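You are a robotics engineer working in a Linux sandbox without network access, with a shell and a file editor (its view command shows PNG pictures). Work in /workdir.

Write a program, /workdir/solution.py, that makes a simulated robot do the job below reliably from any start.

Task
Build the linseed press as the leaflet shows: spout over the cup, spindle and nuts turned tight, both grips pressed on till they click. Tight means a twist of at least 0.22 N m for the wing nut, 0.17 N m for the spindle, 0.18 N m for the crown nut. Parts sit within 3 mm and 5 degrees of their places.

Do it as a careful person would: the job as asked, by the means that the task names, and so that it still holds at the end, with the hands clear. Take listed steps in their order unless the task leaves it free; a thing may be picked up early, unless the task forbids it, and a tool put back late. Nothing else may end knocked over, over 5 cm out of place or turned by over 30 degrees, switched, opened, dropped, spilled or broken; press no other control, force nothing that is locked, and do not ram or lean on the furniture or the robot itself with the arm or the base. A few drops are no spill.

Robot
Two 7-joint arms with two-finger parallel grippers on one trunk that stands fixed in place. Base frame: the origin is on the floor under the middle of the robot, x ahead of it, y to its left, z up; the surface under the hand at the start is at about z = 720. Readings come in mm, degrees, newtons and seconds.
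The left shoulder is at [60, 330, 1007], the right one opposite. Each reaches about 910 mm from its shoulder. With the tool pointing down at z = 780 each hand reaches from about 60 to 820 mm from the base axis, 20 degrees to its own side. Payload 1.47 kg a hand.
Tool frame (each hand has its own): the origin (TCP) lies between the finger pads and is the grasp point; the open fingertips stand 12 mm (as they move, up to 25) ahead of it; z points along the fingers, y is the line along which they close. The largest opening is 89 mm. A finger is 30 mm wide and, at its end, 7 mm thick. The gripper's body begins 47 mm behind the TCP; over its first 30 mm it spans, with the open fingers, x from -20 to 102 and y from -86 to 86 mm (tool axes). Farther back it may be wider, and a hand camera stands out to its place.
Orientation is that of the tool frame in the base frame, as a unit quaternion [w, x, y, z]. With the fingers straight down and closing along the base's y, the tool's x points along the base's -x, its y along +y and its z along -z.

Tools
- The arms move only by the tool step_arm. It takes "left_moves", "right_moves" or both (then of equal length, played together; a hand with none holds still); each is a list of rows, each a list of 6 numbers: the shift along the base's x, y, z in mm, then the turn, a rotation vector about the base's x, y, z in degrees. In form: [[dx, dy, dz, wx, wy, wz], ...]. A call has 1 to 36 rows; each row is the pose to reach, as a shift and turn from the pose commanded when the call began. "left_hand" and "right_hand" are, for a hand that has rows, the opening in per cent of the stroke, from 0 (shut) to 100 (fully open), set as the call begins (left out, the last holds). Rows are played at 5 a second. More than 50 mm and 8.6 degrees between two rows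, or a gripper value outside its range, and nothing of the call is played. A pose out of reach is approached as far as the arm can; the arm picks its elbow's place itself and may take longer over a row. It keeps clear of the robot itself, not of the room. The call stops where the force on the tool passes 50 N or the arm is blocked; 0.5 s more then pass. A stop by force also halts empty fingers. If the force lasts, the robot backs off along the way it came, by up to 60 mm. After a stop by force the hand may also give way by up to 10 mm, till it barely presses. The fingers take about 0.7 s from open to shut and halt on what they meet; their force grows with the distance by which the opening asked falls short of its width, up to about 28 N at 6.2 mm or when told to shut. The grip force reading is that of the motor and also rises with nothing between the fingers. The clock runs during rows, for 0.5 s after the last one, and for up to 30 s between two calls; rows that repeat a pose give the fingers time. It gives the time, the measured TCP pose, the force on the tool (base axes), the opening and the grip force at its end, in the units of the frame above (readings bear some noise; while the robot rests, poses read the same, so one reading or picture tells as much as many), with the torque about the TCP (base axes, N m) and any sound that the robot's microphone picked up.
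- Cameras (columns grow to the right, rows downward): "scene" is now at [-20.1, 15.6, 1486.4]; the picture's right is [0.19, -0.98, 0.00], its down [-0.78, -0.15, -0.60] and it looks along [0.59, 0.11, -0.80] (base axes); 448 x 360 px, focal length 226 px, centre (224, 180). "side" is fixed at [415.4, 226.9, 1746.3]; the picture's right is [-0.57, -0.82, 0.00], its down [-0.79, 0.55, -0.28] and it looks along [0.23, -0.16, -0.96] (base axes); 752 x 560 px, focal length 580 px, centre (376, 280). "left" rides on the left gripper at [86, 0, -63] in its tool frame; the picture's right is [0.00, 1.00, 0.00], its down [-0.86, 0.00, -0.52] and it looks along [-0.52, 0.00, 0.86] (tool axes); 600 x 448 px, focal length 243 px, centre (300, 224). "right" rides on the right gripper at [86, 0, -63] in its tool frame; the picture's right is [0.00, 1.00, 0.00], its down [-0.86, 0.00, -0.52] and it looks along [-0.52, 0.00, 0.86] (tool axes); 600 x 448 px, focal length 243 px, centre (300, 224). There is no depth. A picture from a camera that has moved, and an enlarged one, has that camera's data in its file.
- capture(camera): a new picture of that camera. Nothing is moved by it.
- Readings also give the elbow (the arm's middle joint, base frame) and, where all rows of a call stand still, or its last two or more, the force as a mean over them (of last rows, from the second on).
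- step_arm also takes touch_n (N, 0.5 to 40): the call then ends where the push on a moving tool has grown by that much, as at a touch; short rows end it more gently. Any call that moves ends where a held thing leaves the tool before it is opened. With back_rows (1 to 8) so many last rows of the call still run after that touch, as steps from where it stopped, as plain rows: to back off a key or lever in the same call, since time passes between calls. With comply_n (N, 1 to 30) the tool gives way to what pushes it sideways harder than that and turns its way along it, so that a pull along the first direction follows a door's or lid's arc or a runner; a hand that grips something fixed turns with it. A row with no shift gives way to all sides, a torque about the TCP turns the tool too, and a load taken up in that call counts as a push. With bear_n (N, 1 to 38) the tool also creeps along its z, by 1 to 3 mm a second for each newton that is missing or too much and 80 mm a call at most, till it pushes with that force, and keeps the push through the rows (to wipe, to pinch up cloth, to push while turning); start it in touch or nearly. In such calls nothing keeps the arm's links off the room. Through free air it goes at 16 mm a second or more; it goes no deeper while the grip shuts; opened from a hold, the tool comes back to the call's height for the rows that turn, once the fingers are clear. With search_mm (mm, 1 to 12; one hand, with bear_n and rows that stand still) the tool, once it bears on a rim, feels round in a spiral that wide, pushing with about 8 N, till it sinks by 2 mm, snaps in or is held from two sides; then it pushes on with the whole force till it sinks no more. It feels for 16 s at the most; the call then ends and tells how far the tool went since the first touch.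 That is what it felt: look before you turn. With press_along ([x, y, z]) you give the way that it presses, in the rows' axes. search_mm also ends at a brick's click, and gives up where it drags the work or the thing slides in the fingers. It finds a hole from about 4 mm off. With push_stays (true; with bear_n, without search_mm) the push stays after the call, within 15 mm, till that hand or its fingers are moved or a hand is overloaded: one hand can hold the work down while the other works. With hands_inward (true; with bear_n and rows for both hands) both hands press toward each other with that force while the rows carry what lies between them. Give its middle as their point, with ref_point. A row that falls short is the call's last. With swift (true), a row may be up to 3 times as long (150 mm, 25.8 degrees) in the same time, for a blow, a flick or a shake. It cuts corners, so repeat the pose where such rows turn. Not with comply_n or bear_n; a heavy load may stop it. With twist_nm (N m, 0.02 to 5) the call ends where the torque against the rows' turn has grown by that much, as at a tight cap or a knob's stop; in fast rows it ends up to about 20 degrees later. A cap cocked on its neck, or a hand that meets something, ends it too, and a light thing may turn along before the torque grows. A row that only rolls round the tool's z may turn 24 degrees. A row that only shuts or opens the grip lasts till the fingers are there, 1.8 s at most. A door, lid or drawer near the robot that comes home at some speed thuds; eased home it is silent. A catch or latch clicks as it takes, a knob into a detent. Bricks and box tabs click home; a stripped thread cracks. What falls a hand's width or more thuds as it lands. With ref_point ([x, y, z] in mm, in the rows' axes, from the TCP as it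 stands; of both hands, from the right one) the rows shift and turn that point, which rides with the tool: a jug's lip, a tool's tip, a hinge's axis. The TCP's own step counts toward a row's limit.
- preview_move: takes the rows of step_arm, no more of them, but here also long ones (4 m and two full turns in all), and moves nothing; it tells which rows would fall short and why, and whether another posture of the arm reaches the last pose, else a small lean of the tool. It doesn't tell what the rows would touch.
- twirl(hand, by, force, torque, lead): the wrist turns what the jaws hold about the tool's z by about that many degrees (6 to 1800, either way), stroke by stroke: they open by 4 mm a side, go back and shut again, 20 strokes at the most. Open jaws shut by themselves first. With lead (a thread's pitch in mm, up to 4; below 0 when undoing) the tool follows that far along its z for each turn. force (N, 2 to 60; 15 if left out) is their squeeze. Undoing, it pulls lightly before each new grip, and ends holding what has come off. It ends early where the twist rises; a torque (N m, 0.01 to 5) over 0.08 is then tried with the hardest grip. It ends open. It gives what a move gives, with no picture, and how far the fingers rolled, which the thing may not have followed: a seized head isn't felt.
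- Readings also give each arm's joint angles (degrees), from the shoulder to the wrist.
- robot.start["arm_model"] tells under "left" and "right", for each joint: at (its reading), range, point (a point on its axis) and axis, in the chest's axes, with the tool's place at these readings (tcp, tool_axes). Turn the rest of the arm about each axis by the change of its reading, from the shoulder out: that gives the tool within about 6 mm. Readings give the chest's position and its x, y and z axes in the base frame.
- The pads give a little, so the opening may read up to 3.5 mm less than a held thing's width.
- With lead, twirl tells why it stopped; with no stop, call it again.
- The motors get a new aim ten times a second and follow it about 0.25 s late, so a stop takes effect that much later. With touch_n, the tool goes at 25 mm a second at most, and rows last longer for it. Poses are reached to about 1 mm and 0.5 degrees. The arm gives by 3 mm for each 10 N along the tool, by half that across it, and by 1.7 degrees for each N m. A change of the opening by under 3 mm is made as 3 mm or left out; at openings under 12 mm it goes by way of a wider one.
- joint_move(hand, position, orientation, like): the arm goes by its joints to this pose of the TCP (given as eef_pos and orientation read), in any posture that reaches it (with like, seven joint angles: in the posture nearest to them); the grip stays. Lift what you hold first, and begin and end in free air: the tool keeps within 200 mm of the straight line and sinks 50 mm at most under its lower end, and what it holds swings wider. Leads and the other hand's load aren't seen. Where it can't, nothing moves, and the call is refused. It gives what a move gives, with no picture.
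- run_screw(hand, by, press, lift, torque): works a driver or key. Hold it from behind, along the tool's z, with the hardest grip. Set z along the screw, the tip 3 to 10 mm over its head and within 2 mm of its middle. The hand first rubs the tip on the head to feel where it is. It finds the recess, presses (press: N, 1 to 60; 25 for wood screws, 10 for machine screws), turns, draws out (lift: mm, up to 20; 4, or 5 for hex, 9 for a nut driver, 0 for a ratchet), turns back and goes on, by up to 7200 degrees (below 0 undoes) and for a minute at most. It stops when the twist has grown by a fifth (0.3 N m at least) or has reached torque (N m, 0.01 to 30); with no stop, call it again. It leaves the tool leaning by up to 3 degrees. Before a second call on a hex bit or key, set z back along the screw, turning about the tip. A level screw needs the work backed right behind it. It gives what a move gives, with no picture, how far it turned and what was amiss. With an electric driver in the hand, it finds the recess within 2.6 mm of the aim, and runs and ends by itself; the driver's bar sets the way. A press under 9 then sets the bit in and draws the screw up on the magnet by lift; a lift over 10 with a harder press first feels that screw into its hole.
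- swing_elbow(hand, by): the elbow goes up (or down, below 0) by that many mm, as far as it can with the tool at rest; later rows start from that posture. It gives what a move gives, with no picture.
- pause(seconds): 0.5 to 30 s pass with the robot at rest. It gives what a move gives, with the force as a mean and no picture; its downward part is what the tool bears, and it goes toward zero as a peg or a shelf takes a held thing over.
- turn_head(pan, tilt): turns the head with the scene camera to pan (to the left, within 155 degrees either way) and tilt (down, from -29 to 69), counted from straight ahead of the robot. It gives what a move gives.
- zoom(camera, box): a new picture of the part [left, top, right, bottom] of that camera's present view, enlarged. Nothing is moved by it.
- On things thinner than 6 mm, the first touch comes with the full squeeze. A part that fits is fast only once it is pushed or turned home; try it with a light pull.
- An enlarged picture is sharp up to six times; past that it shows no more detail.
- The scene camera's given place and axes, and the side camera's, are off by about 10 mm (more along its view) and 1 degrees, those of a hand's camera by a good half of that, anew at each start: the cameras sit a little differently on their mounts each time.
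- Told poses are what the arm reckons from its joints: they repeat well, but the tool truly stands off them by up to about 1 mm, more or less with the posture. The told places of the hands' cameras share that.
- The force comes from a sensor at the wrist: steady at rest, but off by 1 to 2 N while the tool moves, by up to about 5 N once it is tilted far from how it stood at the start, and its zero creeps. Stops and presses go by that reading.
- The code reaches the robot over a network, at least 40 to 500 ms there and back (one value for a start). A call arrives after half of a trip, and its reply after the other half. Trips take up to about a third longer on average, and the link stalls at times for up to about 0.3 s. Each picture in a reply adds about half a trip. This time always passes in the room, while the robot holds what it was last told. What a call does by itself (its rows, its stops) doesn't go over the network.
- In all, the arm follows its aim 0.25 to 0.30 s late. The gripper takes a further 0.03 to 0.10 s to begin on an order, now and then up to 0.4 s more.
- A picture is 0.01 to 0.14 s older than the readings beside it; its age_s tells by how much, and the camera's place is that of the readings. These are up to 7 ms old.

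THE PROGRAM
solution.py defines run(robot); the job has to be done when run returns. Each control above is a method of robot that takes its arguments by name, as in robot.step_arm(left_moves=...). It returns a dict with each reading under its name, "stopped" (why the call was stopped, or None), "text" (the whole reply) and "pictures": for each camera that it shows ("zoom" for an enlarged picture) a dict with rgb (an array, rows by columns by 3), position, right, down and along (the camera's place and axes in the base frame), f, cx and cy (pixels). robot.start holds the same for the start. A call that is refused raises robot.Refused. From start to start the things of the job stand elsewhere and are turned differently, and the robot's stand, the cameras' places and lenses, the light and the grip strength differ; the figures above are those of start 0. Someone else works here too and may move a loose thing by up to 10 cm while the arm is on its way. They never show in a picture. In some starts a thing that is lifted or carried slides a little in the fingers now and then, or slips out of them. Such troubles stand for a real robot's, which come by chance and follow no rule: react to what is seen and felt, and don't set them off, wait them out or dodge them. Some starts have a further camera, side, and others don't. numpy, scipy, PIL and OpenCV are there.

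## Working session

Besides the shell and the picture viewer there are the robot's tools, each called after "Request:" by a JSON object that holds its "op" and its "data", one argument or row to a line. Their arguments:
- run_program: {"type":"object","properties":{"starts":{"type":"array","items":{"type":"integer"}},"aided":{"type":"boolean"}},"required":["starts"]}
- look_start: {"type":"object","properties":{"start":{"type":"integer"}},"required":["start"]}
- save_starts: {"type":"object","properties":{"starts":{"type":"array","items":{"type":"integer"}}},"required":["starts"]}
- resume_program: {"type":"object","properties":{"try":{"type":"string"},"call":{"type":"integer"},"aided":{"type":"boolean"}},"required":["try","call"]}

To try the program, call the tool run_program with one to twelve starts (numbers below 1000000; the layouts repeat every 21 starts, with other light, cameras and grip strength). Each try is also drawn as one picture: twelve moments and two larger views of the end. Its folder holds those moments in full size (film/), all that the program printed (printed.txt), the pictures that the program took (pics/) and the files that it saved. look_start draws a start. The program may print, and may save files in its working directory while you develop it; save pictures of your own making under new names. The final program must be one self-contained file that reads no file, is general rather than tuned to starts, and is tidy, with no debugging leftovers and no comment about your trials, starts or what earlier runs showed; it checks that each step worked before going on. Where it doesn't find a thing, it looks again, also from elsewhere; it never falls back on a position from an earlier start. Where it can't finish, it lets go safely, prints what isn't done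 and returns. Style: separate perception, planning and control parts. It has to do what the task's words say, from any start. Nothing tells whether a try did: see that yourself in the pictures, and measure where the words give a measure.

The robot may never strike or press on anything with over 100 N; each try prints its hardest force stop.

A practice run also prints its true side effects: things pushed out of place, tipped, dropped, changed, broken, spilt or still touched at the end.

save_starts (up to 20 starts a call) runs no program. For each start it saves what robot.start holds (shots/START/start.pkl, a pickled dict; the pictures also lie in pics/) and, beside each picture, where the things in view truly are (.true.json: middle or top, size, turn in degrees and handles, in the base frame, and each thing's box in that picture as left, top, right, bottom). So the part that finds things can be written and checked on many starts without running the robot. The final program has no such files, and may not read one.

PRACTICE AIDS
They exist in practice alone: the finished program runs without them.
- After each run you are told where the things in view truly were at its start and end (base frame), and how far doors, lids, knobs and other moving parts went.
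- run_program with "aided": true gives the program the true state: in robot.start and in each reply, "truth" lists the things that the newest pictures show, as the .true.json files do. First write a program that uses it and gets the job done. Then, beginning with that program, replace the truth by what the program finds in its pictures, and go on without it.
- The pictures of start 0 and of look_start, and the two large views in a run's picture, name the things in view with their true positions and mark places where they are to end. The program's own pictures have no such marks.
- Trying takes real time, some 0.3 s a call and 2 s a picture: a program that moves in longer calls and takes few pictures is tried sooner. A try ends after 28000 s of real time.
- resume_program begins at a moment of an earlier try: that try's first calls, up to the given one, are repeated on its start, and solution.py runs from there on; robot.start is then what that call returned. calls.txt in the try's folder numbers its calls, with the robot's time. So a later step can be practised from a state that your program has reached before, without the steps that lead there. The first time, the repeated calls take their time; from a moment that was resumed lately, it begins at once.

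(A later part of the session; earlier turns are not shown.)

```bash
cd /workdir; cat src/e_*.py src/f_*.py
```

```text
# =============================================================================
# Perception: the hand cameras, and the map of what stands on the table
# =============================================================================

MAP_LOW, MAP_HIGH = np.array([120.0, -840.0]), np.array([1200.0, 840.0])
FINE, COARSE = 1.5, 6.0  # mm, the cells of the height maps
TALLEST = 330.0  # mm over the table, taken for what no picture shows the top of


class Eye:
    """The camera on one hand."""

    def __init__(self, robot, arm):
        self.robot, self.arm = robot, arm
        self.mount = CAMERA_MOUNT
        self.lens = View(robot.start["pictures"][arm.side], CAMERA_MOUNT)

    def enlarged(self, box):
        return self.robot.zoom(camera=self.arm.side, box=[int(v) for v in box])["pictures"]["zoom"]

    def box_round(self, points):
        """The box in the whole picture that shows these points of the tool frame best."""
        pixels = np.clip(self.lens.project(points, self.mount), 0, self.lens.size)
        size = self.lens.size * np.clip((np.ptp(pixels, axis=0) / self.lens.size).max(), 1 / 6, 1)
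        low = np.clip((pixels.min(0) + pixels.max(0) - size) / 2, 0, self.lens.size - size)
        return [*low, *(low + size)]

    def share_in_view(self, points):
        self.lens.camera = self.arm.pose @ self.mount
        return self.lens.shows(points).mean()

    def view(self, picture, blockers):
        tool = self.arm.pose
        return View(picture, tool @ self.mount, [(finger_shape(self.arm.width), tool), *blockers])

    def whole(self, blockers=()):
        return self.view(self.robot.capture(camera=self.arm.side)["pictures"][self.arm.side], blockers)

    def wide(self, blockers=()):
        """A sharp view of the part of the picture that lies ahead of the fingers."""
        tiles = [[self.enlarged((u, v, u + 200, v + 149)) for u in (100, 300)] for v in (10, 159)]
        return self.view(stitched(tiles), blockers)

    def close_up(self, points, margin, blockers=()):
        """An enlarged view of some points and of all within the margin round them."""
        local = apply(inverse(self.arm.pose), points)
        around = np.vstack([local + margin * way for axis in self.mount[:3, :2].T for way in (axis, -axis)])
        return self.view(self.enlarged(self.box_round(around)), blockers)

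    def calibrate(self):
        """Finds how the camera sits on the hand from pictures of the fingers. Tells how well they fit."""
        slack = (4, 4, 4, 1, 1, 1)
        self.mount = CAMERA_MOUNT
        self.arm.open_to(11)
        shots = [(View(self.enlarged((170, 215, 430, 409)), CAMERA_MOUNT), finger_shape(self.arm.width))]
        depths = [frame(depth * CAMERA_MOUNT[:3, 2]) for depth in range(-9, 10, 3)]
        rough = locate([shots[0][0]], shots[0][1], depths, 18, slack, CAMERA_MOUNT, keep=4).pose
        self.mount = inverse(rough) @ CAMERA_MOUNT
        for width, sides in ((11, (0,)), (49, (-1, 1)), (STROKE, (-1, 1))):
            self.arm.open_to(width)
            for side in sides:
                ends = itertools.product((-22, 22), side * width / 2 + np.array([-22, 22]), fingertip(width) + np.array([-34, 8]))
                shots.append((View(self.enlarged(self.box_round(list(ends))), CAMERA_MOUNT), finger_shape(self.arm.width)))

        def hand(values):
            return moved(turned_about(rough, np.zeros(3), values[3:]), values[:3])

        values, score, _ = adjust(lambda values: [(view, CAMERA_MOUNT, shape, hand(values)) for view, shape in shots],
                                  slack, (10, 7, 5, 3, 2, 1.5, 1))
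        self.mount = inverse(hand(values)) @ CAMERA_MOUNT
        return score


def unknown_heights(views, things):
    """A coarse height map of whatever hides the table in all views and is none of the things."""
    free = []
    for view in views:
        labels = colours(view)
        count, patches, facts, _ = cv2.connectedComponentsWithStats((labels == COLOURS.index("table")).astype(np.uint8))
        seen = (patches > 0) & (facts[patches, cv2.CC_STAT_AREA] > 0.004 * labels.size)
        for thing in things:
            seen |= silhouette(view, thing.kind.shape, thing.pose, 4)
        free.append(seen.astype(np.uint8))

    def carved(height):
        return np.any([from_above(view, seen, TABLE + height, MAP_LOW + COARSE / 2, MAP_HIGH + COARSE / 2, COARSE) == 1
                       for view, seen in zip(views, free)], axis=0)

    ground = carved(0)
    beyond_front_edge = np.maximum.accumulate(ground, axis=0) | (np.arange(len(ground)) * COARSE + MAP_LOW[0] > 330)[:, None]
    solid = cv2.morphologyEx((~ground & beyond_front_edge).astype(np.uint8), cv2.MORPH_OPEN, np.ones((2, 2))) > 0
    heights = np.full(solid.shape, TABLE, np.float32)
    for height in np.arange(10, TALLEST + 1, 10):
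        heights[solid] = TABLE + height
        solid &= ~carved(height)
    return heights


class Terrain:
    """How high things stand over each spot of the table."""

    def __init__(self, unknown, clouds):
        ratio = round(COARSE / FINE)
        self.fine = np.repeat(np.repeat(unknown, ratio, 0), ratio, 1)
        for points in clouds:
            np.maximum.at(self.fine, self.cells(points, FINE), points[:, 2].astype(np.float32))
        self.coarse = self.fine.reshape(len(unknown), ratio, -1, ratio).max(axis=(1, 3))
        self.padded = {}

    @staticmethod
    def cells(points, cell):
        last = np.round((MAP_HIGH - MAP_LOW) / cell).astype(int) - 1
        return tuple(np.clip(((points[..., k] - MAP_LOW[k]) / cell).astype(int), 0, last[k]) for k in (0, 1))

    def room(self, points, margin):
        """How far each point could sink before a ball of that radius round it meets something."""
        cell, heights = (FINE, self.fine) if margin < 9 else (COARSE, self.coarse)
        if margin not in self.padded:
            discs = [(2 * round(margin * across / cell) + 1, margin * up) for across, up in ((1, 0.5), (0.8, 0.85), (0.45, 1))]
            self.padded[margin] = np.max([cv2.dilate(heights, cv2.getStructuringElement(cv2.MORPH_ELLIPSE, (size, size))) + up
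                                          for size, up in discs], axis=0)
        return points[..., 2] - self.padded[margin][self.cells(points, cell)]

    def clear(self, poses, points, margin):
        """For each pose, whether all these points of its frame keep the margin."""
        poses = np.asarray(poses, np.float32)
        answers = [self.room(points @ some[:, :3, :3].transpose(0, 2, 1) + some[:, None, :3, 3], margin).min(1) > 0
                   for some in np.split(poses, range(400, len(poses), 400))]
        return np.concatenate(answers)


# =============================================================================
# Planning: postures of the arms and free ways for them
# =============================================================================

DOWN = turn(y=180)
FINGER_MARGINS = (0.9, 4.0)  # mm: the least that will do, and what is comfortable
BODY_MARGINS = (4.0, 8.0)
TRAVEL_MARGIN = 22.0
LINK_RADIUS = 56.0


class Chain:
    """The joints of one arm."""

    FREE = [0, 1, 3, 4, 5]  # the upper arm's roll stays at zero, which keeps the elbow up
    ROLL_LIMIT = 166.0
    STRAIGHT = 28.0  # the elbow's angle when the arm is all but stretched

    def __init__(self, start, side):
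        model = start["arm_model"][side]
        chest = frame(start["chest position"], np.array(start["chest axes"]).T)
        self.zero, self.limits = np.array(model["at"]), np.array(model["range"])
        self.points = apply(chest, model["point"])
        self.axes = unit(np.array(model["axis"]) @ chest[:3, :3].T)
        self.tool = chest @ frame(model["tcp"], np.array(model["tool_axes"]).T)
        self.shoulder = self.points[0]
        self.roll_sense = float(np.sign(self.axes[6] @ self.tool[:3, 2]))
        self.longest = norm(self.points[3] - self.points[1]) + norm(self.points[5] - self.points[3])
        self.twists = np.zeros((7, 4, 4))
        for twist, point, axis in zip(self.twists, self.points, self.axes):
            twist[:3, :3] = np.cross(np.eye(3), axis)
            twist[:3, 3] = np.cross(point, axis)

    def forward(self, angles):
        """The tool poses for rows of joint angles, and a point and the axis of each joint."""
        turns = np.radians(angles - self.zero)[..., None, None]
        steps = np.eye(4) + np.sin(turns) * self.twists + (1 - np.cos(turns)) * (self.twists @ self.twists)
        for k in range(1, 7):
            steps[:, k] = steps[:, k - 1] @ steps[:, k]
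        points, axes = (np.einsum("njab,jb->nja", steps[..., :3, :3], v) for v in (self.points, self.axes))
        return steps[:, 6] @ self.tool, points + steps[..., :3, 3], axes

    def solve(self, poses):
        """Joint angles for each pose, and a cost that is infinite where it is out of reach."""
        poses = np.asarray(poses)
        aims, which = np.unique(np.round(np.column_stack([poses[:, :3, 3], 200 * poses[:, :3, 2]])), axis=0, return_inverse=True)
        outward = aims[:, :3] - self.shoulder
        angles = np.tile([0.0, 0, 0, 90, 0, 80, 0], (len(aims), 1))
        angles[:, 0] = np.degrees(np.arctan2(outward[:, 1], outward[:, 0])) * self.axes[0, 2]
        error, busy = np.zeros((len(aims), 6)), np.arange(len(aims))
        for _ in range(30):
            tools, points, axes = self.forward(angles[busy])
            error[busy] = aims[busy] - np.column_stack([tools[:, :3, 3], 200 * tools[:, :3, 2]])
            slope = np.concatenate([np.cross(axes, tools[:, None, :3, 3] - points),
                                    np.cross(axes, 200 * tools[:, None, :3, 2])], axis=2)[:, self.FREE]
            step = np.degrees(np.linalg.solve(slope @ slope.transpose(0, 2, 1) + 30 * np.eye(5), slope @ error[busy, :, None]))[..., 0]
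            largest = np.abs(step).max(1)
            angles[np.ix_(busy, self.FREE)] += step / np.maximum(largest / 18, 1)[:, None]
            angles[:, 3] = np.maximum(angles[:, 3], self.STRAIGHT)
            busy = busy[largest > 0.1]
            if not len(busy):
                break
        tools, points, axes = (values[which] for values in self.forward(angles))
        angles, missed = angles[which], np.linalg.norm(error, axis=1)[which]
        sine = np.einsum("na,na->n", np.cross(tools[:, :3, 0], poses[:, :3, 0]), axes[:, 6])
        angles[:, 6] = np.degrees(np.arctan2(sine, np.einsum("na,na->n", tools[:, :3, 0], poses[:, :3, 0])))
        spare = self.longest - np.linalg.norm(points[:, 5] - self.shoulder, axis=1)
        cost = (0.012 * np.abs(angles[:, 6]) + 0.02 * np.abs(angles[:, 4])
                + 0.15 * np.maximum(25 - spare, 0) + 0.15 * np.maximum(15 - np.abs(angles[:, 5]), 0))
        within = np.all((angles > self.limits[:, 0] + 6) & (angles < self.limits[:, 1] - 6), axis=1)
        across = -poses[:, 1, 3] * np.sign(self.shoulder[1])
        good = within & (missed < 2) & (spare > 6) & (np.abs(angles[:, 6]) < self.ROLL_LIMIT) & (across < 260)
        return angles, np.where(good, cost, np.inf)

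    def links_clear(self, angles, terrain, margin=0.0):
        """For each posture, whether the forearm and the wrist stay off everything."""
        _, points, axes = self.forward(angles)
        elbow, wrist, flange = points[:, 3], points[:, 5], points[:, 6]
        bulge = [wrist + length * axes[:, 4] + 36 * axes[:, 5] for length in (0, 45, 90, 135)]
        spine = np.stack([*np.linspace(elbow, wrist - 10 * axes[:, 5], 9), *bulge, (wrist + flange) / 2, flange], axis=1)
        return terrain.room(spine, LINK_RADIUS + margin).min(1) > 0


def cloud(solids, spacing):
    return thinned(np.vstack([solid.surface(spacing / 2) for solid in solids]), spacing).astype(np.float32)


HAND_BODY = cloud([
    Prism([(-24, -47), (-37, -95), (-37, -160), (37, -160), (37, -95), (24, -47)], -50, 50, turn(x=90)),
    block((-58, -35), (-20, 20), (-120, -80)),
    Prism([(75, -58), (103, -58), (103, -90), (35, -130), (35, -110), (75, -85)], -13, 13, turn(x=90)),
    Lathe([(0, -260), (40, -260), (40, -160), (0, -160)]),
], 8)
FINGER_CLOUD = cloud([solid.placed(turn(x=90)) for solid in FINGER.solids[:3]], 3)


@functools.cache
def hand_clouds(*openings):
    """Points on the fingers at these openings, and on all the rest of the hand, in the tool frame."""
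    fingers, knuckles = [], []
    for opening in openings:
        inner, tip = opening / 2, fingertip(opening)
        outer = min(inner + 52, 87)
        fingers.append(FINGER_CLOUD + np.float32([0, inner, tip]))
        knuckles.append(cloud([
            block((-14, 14), (inner + 3, inner + 20), (tip - 62, tip - 38)),
            Prism([(inner + 7, tip - 40), (inner + 33, tip - 54), (outer, tip - 60 - 0.15 * opening), (outer, tip - 92),
                   (45, -115), (inner, tip - 60)], -8, 8, turn(z=90) @ turn(x=90))], 7))
    fingers, knuckles = (np.vstack([*half, *[points * np.float32([1, -1, 1]) for points in half]]) for half in (fingers, knuckles))
    return fingers, np.vstack([thinned(knuckles, 7), HAND_BODY])


def hand_clear(poses, openings, terrain, level=0):
    """For each tool pose, whether the hand is off everything, barely (level 0) or comfortably (level 1)."""
    fingers, body = hand_clouds(*(round(opening) for opening in openings))
    clear = terrain.clear(poses, body, BODY_MARGINS[level])
    clear[clear] = terrain.clear(poses[clear], fingers, FINGER_MARGINS[level])
    return clear


class Router:
    """Finds free ways for a hand. load holds points on what it carries, in the tool frame."""

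    def __init__(self, chain, terrain, opening, load):
        self.chain, self.terrain, self.opening = chain, terrain, opening
        self.points = thinned(np.vstack([*hand_clouds(round(opening)), load]), 12).astype(np.float32)

    def roomy(self, poses, angles):
        return (self.terrain.clear(poses, self.points, TRAVEL_MARGIN)
                & self.chain.links_clear(angles, self.terrain, TRAVEL_MARGIN / 2))

    def rate(self, poses):
        """The cost of each pose as a place to stop at; infinite where it is out of reach or near anything."""
        angles, costs = self.chain.solve(poses)
        within = np.isfinite(costs)
        if within.any():
            costs[within] += np.where(self.roomy(poses[within], angles[within]), 0, np.inf)
        return costs

    def over(self, end, level):
        """A roomy pose at that level from which the way to the end is straight and free, with its joint angles."""
        inward, rise = -heading(bearing(end[:3, 3] - self.chain.shoulder)), max(level - end[2, 3], 0)
        backs = np.array([0, 12, 25, 50, 80, 120, 170, 230])
        poses = np.array([moved(end, rise * Z + back * inward) for back in backs])
        angles, costs = self.chain.solve(poses)
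        if abs(angles[0, 6]) > self.chain.ROLL_LIMIT:
            costs[0] = 0
        for k in np.flatnonzero(np.isfinite(costs) & (backs <= 1.5 * rise) & self.roomy(poses, angles)):
            if k == 0:
                return poses[k], angles[k]
            way = np.array([between(end, poses[k], share) for share in np.linspace(0, 1, int((rise + backs[k]) / 4))[2:]])
            if (hand_clear(way, (self.opening,), self.terrain).all() and self.terrain.clear(way, self.points, BODY_MARGINS[0]).all()
                    and self.chain.links_clear(np.linspace(self.chain.solve([end])[0][0], angles[k], 10), self.terrain).all()):
                return poses[k], angles[k]
        return None

    def route(self, start, goal, ceiling=TABLE + 490):
        """The lowest two poses, over the start and over the goal, between which the joints can swing freely."""
        for level in np.arange(min(start[2, 3], goal[2, 3]), ceiling, 30):
            ends = self.over(start, level), self.over(goal, level)
            if all(ends):
                angles = np.linspace(ends[0][1], ends[1][1], int(np.abs(ends[1][1] - ends[0][1]).max() / 1.5) + 10)
                if self.roomy(self.chain.forward(angles)[0], angles).all():
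                    return ends
        return None

    def foot(self, start, goal):
        """A low stop beside the goal, so that a load goes most of the way close over the table. None if there is none."""
        level = TABLE + 50 - apply(frame(axes=goal), self.points)[:, 2].min()
        spots = np.array([goal[:3, 3] + reach * heading(angle) for reach in range(70, 260, 20) for angle in range(0, 360, 20)])
        poses = np.array([frame((*spot[:2], level), goal) for spot in spots])
        lengths = [np.linalg.norm(spots[:, :2] - end[:2, 3], axis=1) for end in (start, goal)]
        angles = self.chain.solve([start, goal, *poses])[0]
        swings = [np.abs(angles - end).max(1) for end in angles[:2]]
        costs = lengths[0] + 3 * lengths[1] + 20 * self.rate(poses) + 4 * (swings[0] + swings[1] - swings[0][1])[2:]
        for k in np.argsort(costs)[:12:2]:
            if costs[k] < 3 * norm((goal - start)[:2, 3]) and self.route(start, poses[k], max(level, start[2, 3]) + 35):
                return poses[k]
        return None


LINE_OF_SIGHT = turn(y=-18)[:3, 2]  # in the tool frame: where the camera sees well past the fingers


def viewpoints(spot, ranges):
    """Tool poses from which the camera looks at a spot from these distances, and the way that each looks."""
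    axes = np.array([turn(z=angle) @ turn(x=aside) @ DOWN @ turn(y=pitch) for angle in range(0, 360, 30)
                     for aside in (0, -25, 25) for pitch in (-20, 0, 18, 40)] * len(ranges))
    ways = axes[:, :3, :3] @ LINE_OF_SIGHT
    axes[:, :3, 3] = spot - ways * np.repeat(ranges, len(axes) // len(ranges))[:, None] - axes[:, :3, :3] @ CAMERA_MOUNT[:3, 3]
    return axes, ways
```

```bash
cd /workdir; cat src/g_*.py src/h_*.py src/i_*.py
```

```text
# =============================================================================
# Planning: grasps that suit a part both where it lies and where it is to go
# =============================================================================

TILTS = (0, 10, 20, 30, 45, 60, 75, 90, 105, 120, 135, 150, 165, 180)  # of the fingers against the part's axis
PICK_GAPS = (8.0, 3.5)  # mm between each finger and the part on the way in
RELEASE_GAPS = (6.0, 3.0)
LEAN_COST = 0.07  # per degree that the tool leans


class Grasp:
    """A tool pose in a part's frame. overhang leads from where the pads press to the part's middle."""

    def __init__(self, pose, width, cost=0.0, overhang=np.zeros(3)):
        self.pose, self.width, self.cost, self.overhang = pose, width, cost, overhang

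    def opening(self, gap):
        return min(self.width + 2 * gap, STROKE)


def fits_in_hand(points, width):
    """Whether a part with these points in the tool frame touches the pads only."""
    x, y, z = np.abs(points[:, 0]), np.abs(points[:, 1]), points[:, 2]
    on_fingers = (x < 18) & (z < fingertip(width) + 1) & (y > width / 2 + 0.3)
    on_palm = (x < 105) & (y < 55) & (z < -42)
    return not np.any(on_fingers | on_palm)


@functools.cache
def grasps(kind, hold, tilt):
    """The ways to close the pads on a hold with the fingers tilted that far from pointing down its axis."""
    flip = turn(y=180 * (tilt > 90))
    tilt = min(tilt, 180 - tilt)
    tip, (bottom, top) = fingertip(hold.width), sorted(flip[2, 2] * np.array(hold.span))
    line = np.column_stack([np.zeros((40, 2)), np.linspace(bottom, top, 40)])
    points = thinned(kind.shape.surface, 2.5)
    found = []
    for signed in {tilt, -tilt}:
        axes = turn(y=signed) @ DOWN
        ends = apply(axes, [(x, 0, z) for x in (-11.6, 11.6) for z in (tip - 4.2, tip - 36)])
        ahead = -np.sign(signed) or 1
        for lowest, beyond in itertools.product(np.arange(bottom - 7, top - 2.9, 2), (9, 12, 15.8, 22) if tilt else (15.8,)):
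            pose = moved(axes, (ahead * (beyond - 4.2 - (ahead * ends[:, 0]).max()), 0, lowest + 4.2 - ends[:, 2].min()))
            x, _, z = apply(inverse(pose), line).T
            on_pad = (np.abs(x) < PAD_HALF - 1.5) & (z < tip - PAD_SETBACK) & (z > tip - PAD_LENGTH)
            length = on_pad.mean() * (top - bottom)
            if length < min(3.5, 0.5 * (top - bottom)):
                continue
            depth = tip - z[on_pad].min()
            cost = (hold.cost + 4 * (1 - min(length / min(top - bottom, 18), 1)) + 0.08 * abs(x[on_pad].mean())
                    + 0.5 * max(min(12, top - bottom + 3) - depth, 0) + 0.02 * depth)
            for angle in hold.turns if kind.period else (0,):
                place = shift(hold.x) @ turn(z=angle) @ shift(y=hold.wall) @ flip
                grasp = Grasp(place @ pose, hold.width, cost, kind.shape.middle - apply(place, line[on_pad].mean(0)))
                if fits_in_hand(apply(inverse(grasp.pose), points), hold.width):
                    found.append(grasp)
    return found


def alike(period, pose):
    """All poses in which a part with that period is the same as in this one."""
    return [pose @ turn(z=angle) for angle in range(0, 360, period or 15)]


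class Site:
    """One end of a transfer: the poses that the part may have there, and the rise from which the hand comes down.

    steepest limits the lean of the tool; short is how far over its pose the part may be let go.
    """

    SLANT = 0.55  # the sine of the most that the closing line may be off level

    def __init__(self, poses, rise, gaps, costs=0.0, steepest=76.0, short=0.0):
        self.poses, self.rise, self.gaps, self.steepest, self.short = np.array(poses), rise, gaps, steepest, short
        self.costs = np.broadcast_to(costs, len(self.poses))

    def rate(self, chain, candidates, terrain, budgets):
        """For each grasp: its least cost here, the part's pose for that, and how far the fingers may open."""
        tools = self.poses[None] @ np.array([grasp.pose for grasp in candidates])[:, None]
        tools[..., 2, 3] += self.short
        leans = np.degrees(np.arccos(np.clip(-tools[..., 2, 2], -1, 1)))
        slants = np.abs(tools[..., 2, 1])
        overhangs = np.einsum("pab,gb->gpa", self.poses[:, :2, :3], np.array([grasp.overhang for grasp in candidates]))
        costs = self.costs + LEAN_COST * leans + 25 * slants + 0.07 * np.linalg.norm(overhangs, axis=2)
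        costs[(leans > self.steepest) | (slants > self.SLANT) | (costs > budgets[:, None])] = np.inf
        width, narrow, wide = candidates[0].width, candidates[0].opening(self.gaps[-1]), candidates[0].opening(self.gaps[0])

        def add(rating):
            left = costs < budgets[:, None]
            costs[~left] = np.inf
            if left.any():
                costs[left] += rating(tools[left])

        def reach(poses):
            angles, strain = chain.solve(poses)
            return np.where(chain.links_clear(angles, terrain), strain / 2, np.inf)

        def crowding(poses):
            rating = np.where(hand_clear(poses, (width, narrow), terrain), 2.5, np.inf)
            rating[rating == 2.5] -= 1.5 * hand_clear(poses[rating == 2.5], (width, narrow), terrain, 1)
            rating[rating == 1.0] -= hand_clear(poses[rating == 1.0], (width, wide), terrain, 1)
            return rating

        finger = FINGER_CLOUD[::9] + np.float32([0, width / 2, fingertip(width)])
        add(lambda poses: np.where(terrain.clear(poses, finger, FINGER_MARGINS[0]), 0, np.inf))
        add(reach)
        add(lambda poses: reach(shift(z=self.rise) @ poses))
        add(crowding)
        rows, best = np.arange(len(candidates)), costs.argmin(1)
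        roomy = np.isfinite(costs[rows, best])
        roomy[roomy] = hand_clear(tools[rows, best][roomy], (width, wide), terrain)
        return costs[rows, best], self.poses[best], np.where(roomy, wide, narrow)


Transfer = collections.namedtuple("Transfer", "cost side grasp source pick_opening target release_opening")


def plan_transfer(kind, source, target, terrain, chains, budget=60.0, hand_costs=None):
    """The cheapest way for one hand to take the part from one site to the other, or None."""
    best = None
    leans = [np.unique(np.round([lean(pose) for pose in site.poses[::5]])) for site in (source, target)]

    def least_cost(tilt):
        off = [np.abs(tilt - angles).min() for angles in leans]
        return LEAN_COST * sum(off) if off[0] <= source.steepest and off[1] <= target.steepest else np.inf

    for tilt, hold, side in itertools.product(sorted(TILTS, key=least_cost), kind.holds, chains):
        if least_cost(tilt) + hold.cost >= budget:
            continue
        candidates = grasps(kind, hold, tilt)
        costs = np.array([grasp.cost for grasp in candidates]) + (hand_costs or {}).get(side, 0)
        ends = []
        for site in (source, target):
            keep = np.flatnonzero(costs < budget)
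            candidates, costs, ends = [candidates[k] for k in keep], costs[keep], [values[keep] for values in ends]
            if candidates:
                more, *end = site.rate(chains[side], candidates, terrain, budget - costs)
                costs, ends = costs + more, ends + end
        if candidates and costs.min() < budget:
            k = costs.argmin()
            budget = costs[k]
            best = Transfer(budget, side, candidates[k], *(values[k] for values in ends))
    return best


def picking_site(thing, terrain):
    """Where a part lies, and how far it has to rise to come clear of a peg or rod that it may be on."""
    kind, points = thing.kind, thing.points[::10]
    poses = alike(kind.period, thing.pose)
    if kind.two_ended and lean(thing.pose) > 30:
        poses += alike(kind.period, thing.pose @ shift(z=kind.shape.high[2]) @ turn(x=180))
    return Site(poses, max(55.0, 30 - terrain.room(points, 1.5).min()), PICK_GAPS)


def staging_site(thing, terrain):
    """Bare spots in easy reach of both hands, and poses there that bring the part nearer to standing upright."""
    kind = thing.kind
    bare = cv2.distanceTransform((terrain.coarse < TABLE + 1).astype(np.uint8), cv2.DIST_L2, 5) * COARSE
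    spots = np.mgrid[340:640:15, -300:301:15].reshape(2, -1).T.astype(float)
    room = bare[terrain.cells(spots, COARSE)] - kind.shape.radius
    away = np.linalg.norm(spots - thing.middle[:2], axis=1)
    costs = (0.08 * np.maximum(70 - room, 0) + 0.012 * np.linalg.norm((spots - (480, 0)) * (1, 0.7), axis=1)
             + 0.004 * away + np.where((room < 12) | (away < 60), np.inf, 0))
    rests = [rest for rest in kind.staged if rest < lean(thing.pose) + 20] or kind.staged
    poses, pose_costs = [], []
    for _ in range(4):
        best = costs.argmin()
        for rest in rests:
            for angle in range(0, 360 if rest else kind.period or 1, 30):
                pose = kind.resting(*spots[best], angle, rest)
                variants = alike(kind.period, pose)
                poses += variants
                pose_costs += [costs[best] + 0.15 * rest + 3 * pose[0, 2] * (rest > 45)] * len(variants)
        costs[np.linalg.norm(spots - spots[best], axis=1) < 90] = np.inf
    return Site(poses, 30, RELEASE_GAPS, np.array(pose_costs))


def straddle(thing, terrain, chains):
    """For a long part that lies askew to every hand that reaches it: a hand and a pose in which shutting turns it."""
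    along = thing.pose[:3, 0 if thing.kind.period else 2]
    options = []
    for skew, tilt, end in itertools.product(range(-55, 56, 5), (20, 30, 40, 50, 55, 60), (0, 180)):
        axes = turn(z=bearing(along) + skew + end) @ turn(y=tilt) @ DOWN
        corner = apply(axes, (-11.6, 0, fingertip(20) - 4.2))
        options.append((0.2 * abs(skew), moved(axes, (*thing.middle[:2], TABLE + 7) - corner)))
    costs, poses = map(np.array, zip(*options))
    costs = costs + np.where(hand_clear(poses, (STROKE,), terrain), 0, np.inf)
    rated = {side: costs + chain.solve(poses)[1] + chain.solve(shift(z=40) @ poses)[1] for side, chain in chains.items()}
    side = min(rated, key=lambda side: rated[side].min())
    return (side, poses[rated[side].argmin()]) if np.isfinite(rated[side].min()) else None


def fingertips_at(point, opening, angles, leans=(0,)):
    """Tool poses that bring the lowest part of the fingertips to a point."""
    poses = []
    for tilt, angle in itertools.product(leans, angles):
        axes = turn(z=angle) @ turn(y=tilt) @ DOWN
        poses.append(moved(axes, point + 4.2 * Z - apply(axes, (-11.6 * np.sign(tilt), 0, fingertip(opening) - 4.2))))
    return np.array(poses)


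# =============================================================================
# Control: the arms
# =============================================================================

class Trouble(Exception):
    """A step did not go as planned; the job looks again and tries anew."""


class Link:
    """The robot, with the newest readings that it sent and the number of clicks that it has heard."""

    def __init__(self, robot):
        self.robot, self.readings, self.clicks = robot, robot.start, 0

    def call(self, control, **arguments):
        try:
            self.readings = getattr(self.robot, control)(**arguments)
        except self.robot.Refused as refusal:
            raise Trouble(f"{control} was refused: {refusal}") from refusal
        self.clicks += bool(re.search("heard:.*(click|snap)", self.readings["text"]))
        return self.readings


class Arm:
    """One arm with its hand and camera."""

    def __init__(self, link, side):
        self.link, self.side = link, side
        self.chain = Chain(link.robot.start, side)
        self.eye = Eye(link.robot, self)
        self.aim = self.pose

    def reading(self, name):
        return np.array(self.link.readings[f"{self.side}_{name}"], float)

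    @property
    def pose(self):
        return frame(self.reading("eef_pos"), Rotation.from_quat(np.roll(self.reading("orientation"), -1)).as_matrix())

    @property
    def width(self):
        return float(self.reading("gripper_width"))

    @property
    def force(self):
        return self.reading("contact_force")

    @property
    def twist(self):
        """The torque that holds the tool back from turning clockwise, seen from above."""
        return float(self.reading("moment")[2])

    def act(self, control, aim=None, **arguments):
        """Makes a call that moves this arm towards aim. Tells why it was stopped, or None."""
        reply = self.link.call(control, **arguments)
        fell_short = aim is not None and "out of reach" in reply["text"]
        self.aim = self.pose if reply["stopped"] or fell_short or aim is None else aim
        if fell_short and max(distance(self.pose, aim)) > 4:
            return reply["stopped"] or "the arm does not reach that far"
        return reply["stopped"]

    def play(self, rows, opening=None, **options):
        """Plays rows of shifts and turns."""
        rows = np.round(rows, 3)
        options[f"{self.side}_moves"] = rows.tolist()
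        if opening is not None:
            options[f"{self.side}_hand"] = float(np.clip(100 * opening / STROKE, 0, 100))
        aim = frame(self.aim[:3, 3] + rows[-1, :3], rotation(rows[-1, 3:]) @ self.aim[:3, :3])
        return self.act("step_arm", None if "bear_n" in options else aim, **options)

    def move(self, goal, stride=35.0, settle=0, **options):
        """Goes straight to a pose, by at most stride in each row, and rests there for `settle` rows."""
        while True:
            way = np.append(goal[:3, 3] - self.aim[:3, 3], rotation_vector(goal @ inverse(self.aim)))
            count = int(max(norm(way[:3]) / stride, norm(way[3:]) / 7.5)) + 1
            shares = np.minimum(np.arange(1, count + settle + 1) / count, 1)
            stopped = self.play(np.outer(shares, way)[:36], **options)
            if stopped or count <= 36:
                return stopped

    def rise(self, height, stride=25.0, **options):
        return self.move(moved(self.aim, height * Z), stride, **options)

    @property
    def roll_left(self):
        """How far the wrist can still turn clockwise, seen from above, with some to spare."""
        return 140 - self.chain.roll_sense * float(self.reading("joint angles")[6])

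    def roll(self, angle, sink=0.0, stride=18.0, **options):
        """Turns clockwise, seen from above, about the tool's own axis."""
        count = int(abs(angle) / stride) + 1
        return self.play(np.outer(np.arange(1, count + 1) / count, [0, 0, -sink, *(angle * self.aim[:3, 2])]), **options)

    def open_to(self, opening):
        return self.play(np.zeros((1, 6)), opening)

    def shut_on(self, width):
        """Shuts the fingers. Tells whether they have met something of that width."""
        self.open_to(0)
        return -4.5 < self.width - width < 2

    def pinch(self, width):
        """Takes something soft of that width with a few newtons. Tells whether it is felt."""
        for squeeze in (2.0, 3.0, 4.0):
            self.play(np.zeros((3, 6)), width - squeeze)
            if self.reading("gripper_force") > 1.8:
                return self.width - width < 2
            self.open_to(width + 4)
        return False

    def swing(self, goal, angles, splits=2):
        """Goes by the joints, in two halves where the whole way is refused."""
        quaternion = np.roll(Rotation.from_matrix(goal[:3, :3]).as_quat(), 1)
        try:
            return self.act("joint_move", goal, hand=self.side, position=goal[:3, 3].tolist(),
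                            orientation=quaternion.tolist(), like=angles.tolist())
        except Trouble:
            if not splits:
                raise
        half = (self.reading("joint angles") + angles) / 2
        return (self.swing(self.chain.forward(half[None])[0][0], half, splits - 1)
                or self.swing(goal, angles, splits - 1))

    def swing_to(self, goal):
        return self.swing(goal, self.chain.solve([goal])[0][0])


# =============================================================================
# Perception: what is known of the table, kept up to date
# =============================================================================

BENCH_LOW, BENCH_HIGH = np.array([200.0, -620.0]), np.array([1020.0, 620.0])


class Scene:
    """The base with the parts built onto it, the things that lie about, and the unknown rest.

    lost lists the kind and the last known place of each part that has to be sought.
    """

    def __init__(self):
        self.base = None
        self.built = []
        self.loose = []
        self.lost = []
        self.unknown = np.full(np.round((MAP_HIGH - MAP_LOW) / COARSE).astype(int), TABLE, np.float32)

    @property
    def things(self):
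        return [self.base] * bool(self.base) + self.built + self.loose

    def terrain(self, without=None):
        return Terrain(self.unknown, [thing.points for thing in self.things if thing is not without])

    def blockers(self, *without):
        return [(thing.kind.shape, thing.pose) for thing in self.things if thing not in without]

    def missing(self):
        """How many things of each kind are not accounted for."""
        counts = {kind: kind.count - sum(thing.kind is kind for thing in self.things) for kind in KINDS}
        return {kind: count for kind, count in counts.items() if count > 0}

    def add(self, thing):
        """Notes a loose thing, in the place of the unknown lump that it may have been."""
        self.loose.append(thing)
        points = thing.points
        ground = np.zeros(self.unknown.shape, np.uint8)
        ground[Terrain.cells(points, COARSE)] = 1
        self.unknown[(cv2.dilate(ground, np.ones((7, 7))) > 0) & (self.unknown < points[:, 2].max() + 40)] = TABLE

    def lose(self, thing):
        for things in (self.loose, self.built):
            if thing in things:
                things.remove(thing)
        self.lost.append((thing.kind, thing.middle))

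    def move_base(self, pose):
        change = pose @ inverse(self.base.pose)
        for thing in (self.base, *self.built):
            thing.pose = change @ thing.pose

    def score_in(self, views, thing):
        """How well the best of the views bears a thing out, or None if none of them has it in sight."""
        scores = []
        for view in views:
            if view.shows(apply(thing.pose, thing.kind.shape.corners)).all():
                piece = view.around(thing.points[::20], 25)
                piece.blockers = view.blockers[:1] + self.blockers(thing)
                if piece.hidden(thing.points[::40]).mean() < 0.4:
                    scores.append(refine([piece], thing.kind.shape, thing.pose, (2, 2, 1, 0, 0, 0)).score)
        return max(scores, default=None)

    def take_stock(self, views, except_for=None):
        """Forgets the things that are gone from their places, and adds the missing ones that the views show."""
        self.loose = [thing for thing in self.loose if (self.score_in(views, thing) or 1) > 0.42]
        wanted = {kind: count for kind, count in self.missing().items() if kind is not except_for}
        candidates = []
        for view in views:
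            view.blockers[1:] = self.blockers()
            candidates += sight(view, colours(view), list(wanted), BENCH_LOW, BENCH_HIGH)
        for thing in choose(candidates, wanted, self.things):
            if thing.kind is BASE:
                self.base = thing
            else:
                self.add(thing)
            if thing.kind is RACK:
                pillars = [Thing(PILLAR, thing.pose @ shift(x, 0, RACK_TOP)) for x in (-RACK_PEG_X, RACK_PEG_X)]
                pillars.sort(key=lambda pillar: -(self.score_in(views, pillar) or 0))
                self.loose += pillars[:self.missing().get(PILLAR, 0)]

    def hints(self, views, kind, near):
        """The spots at which the views show something like a part of this kind, likeliest first."""
        found = []
        for view in views:
            view.blockers[1:] = self.blockers()
            found += [(4 * (0.75 - thing.score), np.append(thing.middle[:2], TABLE))
                      for thing in sight(view, colours(view), [kind], BENCH_LOW, BENCH_HIGH, tumbled=True) if thing.score > 0.4]
            found += [(cost + 2 * (self.unknown[Terrain.cells(spot, COARSE)] > TABLE), spot)
                      for cost, spot in strays(view, kind, self.things) if np.all(np.clip(spot[:2], BENCH_LOW, BENCH_HIGH) == spot[:2])]
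        spots = []
        for _, spot in sorted(found, key=lambda entry: entry[0] + norm((entry[1] - near)[:2]) / 250):
            if all(norm(spot - other) > 20 for other in spots):
                spots.append(spot)
        return spots

    def look_at(self, eye, thing):
        """A close look for a loose thing about where it was. Tells whether it is there."""
        kind, tipped = thing.kind, 10 < lean(thing.pose) < 170
        view = eye.close_up(thing.points[::20], 16, self.blockers(thing))
        turns = (0, -10, 10) if kind.period or tipped else (0,)
        fit = follow(view, kind.shape, thing.pose, 12, on_table_slack(kind, thing.pose), turns)
        if tipped or kind is PILLAR:
            fit = refine([view], kind.shape, fit.pose, (2, 2, 1.5, 4, 4, 4 * bool(kind.period)), fit.pose)
        afloat = apply(fit.pose, kind.shape.surface)[:, 2].min() - TABLE
        there = fit.score * colour_share(view, kind, fit.pose) ** 0.5 > (0.42 if thing.studied or kind.soft else 0.56)
        if there:
            thing.pose = moved(fit.pose, -afloat * Z) if abs(afloat) < 4 else fit.pose
        return there

    def look_at_press(self, eye, blockers):
        """Follows the base if it is in sight and has shifted a little. False if it is not where it was."""
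        points = self.base.points[::200]
        if eye.share_in_view(points) < 0.6:
            return True
        view = eye.close_up(points, 15, self.blockers(self.base) + blockers)
        level = frame((*self.base.pose[:2, 3], TABLE + 0.5), self.base.pose)
        fit = refine([view], BASE.shape, level, (3, 3, 0.7, 0, 0, 1.5))
        if fit.score < 0.6:
            fit = follow(view, BASE.shape, level, 20, (3, 3, 0.7, 0, 0, 2), range(-9, 10, 3))
        if fit.points > 150 and fit.sure:
            self.move_base(fit.pose)
        return fit.points <= 150 or fit.sure
```

```bash
cd /workdir; cat src/j_*.py src/k_*.py
```

```text
# =============================================================================
# Planning: the leaflet
# =============================================================================

HOVER = 20.0  # mm between a part and its guide while the hand looks at both
ROD = Shape(Lathe([(0, 120), (3.9, 120, 0), (3.9, 180), (3, ROD_TOP), (0, ROD_TOP)]))
RODS = Shape(*[solid for x in (-ROD_X, ROD_X) for solid in ROD.placed(shift(x))])
DRIVE = Shape(Lathe([(0, 78), (2.9, 78), (2.9, 91.5), (0, 91.5)], drawn=False), SPINDLE_WITH_DRIVE.solids[1])

# travel: from where the thread first bears to the seat. enough: the twist that the task asks for.
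# aim: the twist to go for. stroke and opening: how the fingers get round the part for a new grip.
Thread = collections.namedtuple("Thread", "pitch travel enough aim stroke opening")
WING_NUT_THREAD = Thread(1.25, 7.8, 0.22, 0.42, 180, 50)
SPINDLE_THREAD = Thread(1.75, 10, 0.17, 0.33, 280, 40)
CROWN_THREAD = Thread(1.0, 6.3, 0.18, 0.33, 280, 40)


class Step:
    """One part to fit.

    guide is the shape that leads it in; that stands at place in the frame of the part of step `on`,
    or of the base. seat is the part's pose in the guide's frame; the two first meet `entry` over it.
    The hand brings the part down to `short` over its seat; from there it drops, or is screwed or pressed.
    turned is a shape that shows how the guide has been left turned by the screwing before.
    """

    def __init__(self, kind, guide, seat, entry, on=None, place=np.eye(4), short=0.0, thread=None, snaps=False, turned=None):
        self.kind, self.guide, self.seat, self.entry, self.on, self.place = kind, guide, seat, entry, on, place
        self.short, self.thread, self.snaps, self.turned = thread.travel if thread else short, thread, snaps, turned
        self.drops = bool(short) and not snaps
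        self.period = 0 if thread else kind.period

    def carrier(self, scene):
        return scene.base if self.on is None else scene.built[self.on]

    def guide_pose(self, scene):
        return self.carrier(scene).pose @ self.place

    def seat_pose(self, scene):
        return self.guide_pose(scene) @ self.seat

    def site(self, scene):
        return Site(alike(self.period, self.seat_pose(scene)), self.entry + HOVER - self.short, RELEASE_GAPS,
                    steepest=61.0, short=self.short)

    def height_of(self, pose, scene):
        """How far over its seat a part with this pose is on its guide, or None if it is not on it."""
        seat, middle = self.seat_pose(scene), self.kind.shape.middle
        offset = apply(pose, middle) - apply(frame(seat[:3, 3], pose if self.kind.period else seat), middle)
        tilt = min(lean(pose), 180 - lean(pose)) if self.kind.two_ended else lean(pose)
        askew = self.period and abs(wrap(yaw(pose) - yaw(seat), self.period)) > 5
        return None if norm(offset[:2]) > 3.5 or tilt > 7 or askew else offset[2]


ROD_PLACES = [shift(x) for x in (-ROD_X, ROD_X)]
STEPS = [
    Step(CUP, BASE.shape, shift(0, SEAT_Y, 13.7), 5),
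    Step(PAN, BASE.shape, shift(z=51.7), 6, short=2),
    Step(PLATE, PAN.shape, shift(z=3), 14, on=1, short=3),
    Step(RING, PLATE.shape, shift(), 14, on=2, short=4.5),
    Step(PUCK, RING.shape, shift(z=12), 10, on=3),
    Step(RING, RING.shape, shift(z=17.9), 18, on=3),
    Step(RING, RING.shape, shift(z=17.9), 4, on=5),
    Step(PISTON, RING.shape, shift(z=0.2), 22, on=6),
    *[Step(PILLAR, ROD, shift(z=13.7), ROD_TOP - 13.7, place=place) for place in ROD_PLACES],
    Step(CROSSHEAD, RODS, shift(z=138.7), ROD_TOP - 138.7),
    *[Step(WASHER, ROD, shift(z=156.3), ROD_TOP - 156.3, place=place) for place in ROD_PLACES],
    *[Step(WING_NUT, ROD, shift(z=162.6), ROD_TOP - 162.6, place=place, thread=WING_NUT_THREAD) for place in ROD_PLACES],
    Step(SPINDLE, CROSSHEAD.shape, shift(z=-10.5), 34, on=10, thread=SPINDLE_THREAD),
    Step(BAR, SPINDLE_WITH_DRIVE, shift(z=67.2), 24.3, on=15, turned=DRIVE),
    Step(CROWN, SPINDLE_WITH_DRIVE, shift(z=79.1), 12.4, on=15, thread=CROWN_THREAD),
    Step(GRIP, BAR.shape, shift(-PIN_X, 0, 11), PIN_TOP - 11, on=16, short=2.5, snaps=True, turned=BAR.shape),
    Step(GRIP, BAR.shape, shift(PIN_X, 0, 11), PIN_TOP - 11, on=16, short=2.5, snaps=True),
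]


# =============================================================================
# Control: looking, taking, carrying and setting down
# =============================================================================

def station(x, y, z=TABLE + 450):
    """The tool pose from which the camera at that point looks down on the table, clear of the fingers."""
    axes = turn(z=180) @ DOWN @ turn(y=18)
    return frame(np.array([x, y, z]) - apply(axes, CAMERA_MOUNT[:3, 3]), axes)


class Load:
    """A part between the fingers of an arm, and the plan for it."""

    def __init__(self, arm, thing, plan, in_hand):
        self.arm, self.thing, self.in_hand = arm, thing, in_hand
        self.grasp, self.target, self.opening = plan.grasp, plan.target, plan.release_opening
        self.tries = 0

    @property
    def pose(self):
        return self.arm.pose @ self.in_hand

    @property
    def blocker(self):
        return self.thing.kind.shape, self.pose

    def tool_for(self, pose, period):
        """The tool pose that gives the part this pose, with as little turning as the period allows."""
        now = self.arm.aim @ self.in_hand
        if period:
            pose = min(alike(period, pose), key=lambda other: distance(other, now)[1])
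        else:
            pose = frame(pose[:3, 3], rotation(swing(now[:3, 2], pose[:3, 2])) @ now[:3, :3])
        return pose @ inverse(self.in_hand)

    def aim_at(self, site, terrain):
        """Plans anew for the part as it is held now. Tells whether it can go to the site so."""
        self.grasp = Grasp(inverse(self.in_hand), self.grasp.width)
        (cost,), (self.target,), (self.opening,) = site.rate(self.arm.chain, [self.grasp], terrain, np.array([99.0]))
        return np.isfinite(cost)


class Hands:
    """Both arms at work on the scene. One of them works at a time."""

    def __init__(self, robot):
        self.link = Link(robot)
        self.arms = {side: Arm(self.link, side) for side in ("left", "right")}
        self.chains = {side: arm.chain for side, arm in self.arms.items()}
        self.arm = self.arms["left"]
        self.scene = Scene()
        self.load = None

    def watch(self, stopped):
        """Raises where a move has lost its load, or should have been free and was stopped."""
        load = self.load
        if load and (load.arm.width < load.grasp.width - 6 or "left the tool" in self.link.readings["text"]):
            load.thing.pose, self.load = load.pose, None
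            self.scene.lose(load.thing)
            raise Trouble(f"the {load.thing.kind.name} slipped out of the fingers")
        if stopped:
            raise Trouble(stopped)

    def router(self, arm):
        load = apply(self.load.in_hand, self.load.thing.kind.shape.surface[::5]) if self.load else np.zeros((0, 3))
        return Router(arm.chain, self.scene.terrain(), arm.width, load)

    def come_over(self, arm, goal):
        """Goes to where the way on to the goal is straight."""
        ends = self.router(arm).route(arm.aim, goal)
        if not ends:
            raise Trouble("there is no free way")
        (first, _), (last, angles) = ends
        if distance(arm.aim, first)[0] > 3:
            self.watch(arm.move(first))
        self.watch(arm.swing(last, angles))

    def travel(self, arm, goal):
        self.come_over(arm, goal)
        self.watch(arm.move(goal, 25, settle=2))

    def park(self, arm):
        rest = station(400, 480 * np.sign(arm.chain.shoulder[1]))
        if distance(arm.aim, rest)[0] > 30:
            self.come_over(arm, rest)

    def use(self, side):
        """The arm of that side, with the other one out of its way."""
        for arm in self.arms.values():
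            if arm.side != side:
                self.park(arm)
        self.arm = self.arms[side]
        return self.arm

    def back_off(self):
        """Gets the working hand clear after a trouble: with its load if that comes along, else open."""
        arm, load = self.arm, self.load
        if load:
            points = apply(load.pose, load.thing.kind.shape.surface[::10])
            stopped = arm.rise(max(HOVER - self.scene.terrain().room(points, 1.5).min(), 0), 5, touch_n=15)
            self.watch(None)
            if not stopped or norm(arm.force) < 8:
                return
            load.thing.pose, self.load = load.pose, None
            self.scene.lose(load.thing)
        arm.open_to(min(arm.width + 14, STROKE))
        arm.rise(35, 10)

    def survey(self, first=False):
        """Looks the whole table over. Gives sharp views of it."""
        sharp, whole = [], []
        for arm in self.arms.values():
            if first:
                arm.rise(max(TABLE + 360 - arm.pose[2, 3], 0))
            else:
                self.park(arm)
                arm.open_to(STROKE)
        for x in (750, 440):
            for arm in self.arms.values():
                self.watch(arm.swing_to(station(x, 240 * np.sign(arm.chain.shoulder[1]))))
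                if first and x == 750:
                    arm.eye.calibrate()
                sharp.append(arm.eye.wide())
                if first:
                    whole.append(arm.eye.whole())
        if first:
            self.scene.take_stock(sharp)
            self.scene.unknown = unknown_heights(whole, self.scene.things)
        return sharp

    def look_from(self, spot, ranges, other_than=None, subject=None):
        """Brings a camera to where it sees a spot freely, from another side than a view did. Gives that eye."""
        poses, ways = viewpoints(spot, ranges)
        cameras = poses[:, :3, 3] + poses[:, :3, :3] @ CAMERA_MOUNT[:3, 3]
        costs = 0.04 * np.degrees(np.arccos(np.clip(-ways[:, 2], -1, 1))) + 0.008 * np.linalg.norm(cameras - spot, axis=1)
        if other_than:
            costs += 0.3 * np.maximum(40 - np.degrees(np.arccos(np.clip(ways @ unit(spot - other_than.eye), -1, 1))), 0)
        options = []
        for arm in [self.load.arm] if self.load else self.arms.values():
            totals = costs + self.router(arm).rate(poses) + 0.003 * np.linalg.norm(poses[:, :3, 3] - arm.aim[:3, 3], axis=1)
            options += [(totals[k], k, arm.side) for k in np.argsort(totals)[:40] if np.isfinite(totals[k])]
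        if not options:
            raise Trouble("no camera gets a view of that spot")
        patch = spot + [(0, 0, 8), (12, 0, 8), (-12, 0, 8), (0, 12, 8), (0, -12, 8)]
        near = [(shape, inverse(pose)) for shape, pose in self.scene.blockers(subject) if norm((pose[:3, 3] - spot)[:2]) < 200]

        def cost(option):
            hidden = [shape.hides(apply(back, patch), apply(back, cameras[option[1]])) for shape, back in near]
            return option[0] + 6 * np.any([np.zeros(len(patch)), *hidden], axis=0).mean()

        _, k, side = min(options, key=cost)
        arm = self.use(side)
        self.travel(arm, poses[k])
        if not self.load and arm.width < 45:
            arm.open_to(STROKE)
        return arm.eye

    def two_views(self, spot, radius, subject=None):
        """Close views of all within the radius of a spot, from two sides."""
        views = []
        for _ in range(2):
            eye = self.look_from(spot, (170 + radius, 250 + radius), views[0] if views else None, subject)
            views.append(eye.close_up(spot[None], radius, self.scene.blockers(subject)))
        return views

    def examine(self, kind, spot, guesses=()):
        """The part of that kind that lies in whatever way on the surface at a spot, or None."""
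        views = self.two_views(spot + 8 * Z, kind.shape.radius + 25)
        fit = identify(views, kind, spot, guesses)
        return fit and Thing(kind, fit.pose, fit.score, studied=True)

    def search(self, kind, near):
        """Seeks a part: round a spot, then all over the table. Gives it, unless taking stock has found it."""
        count, tried = self.scene.missing().get(kind, 0), []
        for look in (lambda: [self.look_from(np.append(near[:2], TABLE), (380, 440)).wide()], self.survey):
            views = look()
            self.scene.take_stock(views, except_for=kind)
            if self.scene.missing().get(kind, 0) < max(count, 1):
                return None
            fresh = [spot for spot in self.scene.hints(views, kind, near) if all(norm(spot - other) > 15 for other in tried)]
            for spot in fresh[:3]:
                tried.append(spot)
                thing = self.examine(kind, spot)
                if thing:
                    return thing
        raise Trouble(f"the {kind.name} is nowhere to be seen")

    def find_press(self):
        """Seeks the base round where it was."""
        scene, base = self.scene, self.scene.base
        eye = self.look_from(base.pose[:3, 3] + 20 * Z, (420, 480), subject=base)
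        held = [self.load.blocker] if self.load else []
        poses = [turned_about(base.pose, base.middle, angle * Z) for angle in range(-48, 49, 4)]
        fit = locate([eye.whole(held)], BASE.shape, poses, 130, (4, 4, 0.7, 0, 0, 3), keep=6)
        if fit.evidence > 10:
            scene.move_base(fit.pose)
        if not scene.look_at_press(eye, held):
            raise Trouble("the base is nowhere to be seen")

    def plan(self, thing, target, budget=60.0):
        terrain = self.scene.terrain(without=thing)
        return plan_transfer(thing.kind, picking_site(thing, terrain), target, terrain, self.chains, budget)

    def grip(self, arm, goal, plan, kind):
        """Comes down over a part, in the plane of the pads, and shuts the fingers on it."""
        up = unit(Z - goal[2, 1] * goal[:3, 1])
        self.watch(arm.move(moved(goal, 40 * up), 15, opening=plan.pick_opening))
        if arm.move(goal, 5, settle=1, touch_n=5) and arm.pose[2, 3] > goal[2, 3] + 1.5:
            raise Trouble(f"the fingers met something beside the {kind.name}")
        held = arm.pinch(plan.grasp.width) if kind.soft else arm.shut_on(plan.grasp.width)
        if not held:
            raise Trouble(f"the {kind.name} is not properly between the fingers")

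    def take(self, thing, plan):
        """Looks at the thing from over it, grips it as planned and lifts it."""
        scene, grasp, before = self.scene, plan.grasp, thing.pose
        arm, rise = self.use(plan.side), picking_site(thing, scene.terrain(without=thing)).rise
        if arm.width < STROKE - 3:
            arm.open_to(STROKE)
        self.travel(arm, shift(z=rise) @ plan.source @ grasp.pose)
        if not scene.look_at(arm.eye, thing):
            scene.lose(thing)
            raise Trouble(f"the {thing.kind.name} is not where it was")
        if max(distance(before, thing.pose)) > 9:
            raise Trouble(f"the {thing.kind.name} has moved")
        source = thing.pose @ inverse(before) @ plan.source
        try:
            self.grip(arm, source @ grasp.pose, plan, thing.kind)
        except Trouble:
            scene.lose(thing)
            raise
        scene.loose.remove(thing)
        in_hand = inverse(arm.pose) @ source
        self.load = Load(arm, thing, plan, moved(in_hand, (inverse(grasp.pose) - in_hand)[1, 3] * Y))
        self.watch(arm.rise(rise, 10))

    def carry_over(self, pose):
        """Carries the load, low over the table as far as may be, to where it can come straight down to a pose."""
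        arm, goal = self.arm, pose @ inverse(self.load.in_hand)
        foot = self.router(arm).foot(arm.aim, goal)
        if foot is not None:
            self.come_over(arm, foot)
        self.come_over(arm, goal)

    def look_in_hand(self):
        """Follows the load as it slides in the fingers."""
        load, arm = self.load, self.arm
        view = arm.eye.close_up(apply(load.pose, load.thing.kind.shape.surface[::20]), 8, self.scene.blockers())
        fit = sight_in_hand(view, load.thing.kind, arm.pose, load.in_hand)
        if fit.sure:
            load.in_hand = inverse(arm.pose) @ fit.pose

    def let_go(self, rise):
        load, self.load = self.load, None
        load.thing.pose = load.pose
        self.arm.open_to(load.opening)
        self.arm.rise(rise, 15, settle=1)

    def set_down(self):
        """Sets the load on the table as planned."""
        load, arm = self.load, self.arm
        thing, pose = load.thing, load.target
        self.travel(arm, shift(z=25) @ pose @ inverse(load.in_hand))
        self.look_in_hand()
        goal = load.tool_for(pose, thing.kind.period)
        self.watch(arm.move(shift(z=10) @ goal, 10))
        arm.move(shift(z=-3) @ goal, 1.5, touch_n=3)
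        self.watch(None)
        self.let_go(45)
        tips_upright = lean(pose) < 40
        thing.pose = frame((*pose[:2, 3], TABLE), rotation(swing(pose[:3, 2], Z)) @ pose[:3, :3]) if tips_upright else pose
        thing.studied = False
        self.scene.add(thing)

    def put_aside(self):
        """Frees the hand of its load: onto a bare spot, or else back to where it lay."""
        load, terrain = self.load, self.scene.terrain()
        if not load.aim_at(staging_site(load.thing, terrain), terrain):
            load.target, load.opening = load.thing.pose, load.grasp.opening(RELEASE_GAPS[-1])
        self.set_down()

    def move_aside(self, thing):
        """Lays a part where it is easier to take. Tells whether there is a way to."""
        plan = self.plan(thing, staging_site(thing, self.scene.terrain(without=thing)))
        if plan:
            self.take(thing, plan)
            self.set_down()
        return bool(plan)

    def draw_near(self, thing):
        """Turns a long part between the fingers and draws it nearer over the table. Tells whether there is a way to."""
        scene = self.scene
        found = straddle(thing, scene.terrain(), self.chains)
        if not found:
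            return False
        arm, goal, middle = self.use(found[0]), found[1], thing.middle
        arm.open_to(STROKE)
        self.travel(arm, shift(z=40) @ goal)
        if scene.look_at(arm.eye, thing):
            goal = moved(goal, (thing.middle - middle) * (1, 1, 0))
            arm.move(goal, 5, settle=1, touch_n=5)
            arm.open_to(0)
            points, way = thing.points[::10], -heading(bearing(middle - arm.chain.shoulder))
            terrain = scene.terrain(without=thing)
            free = [terrain.room(points + length * way + 15 * Z, 12).min() > 0 for length in range(20, 101, 10)]
            length = 10 * (free + [False]).index(False)
            arm.move(moved(arm.aim, length * way + 2 * Z), 5)
            thing.pose = moved(thing.pose, length * way)
            arm.open_to(arm.width + 20)
            arm.rise(40, 10)
        scene.lose(thing)
        return True
```

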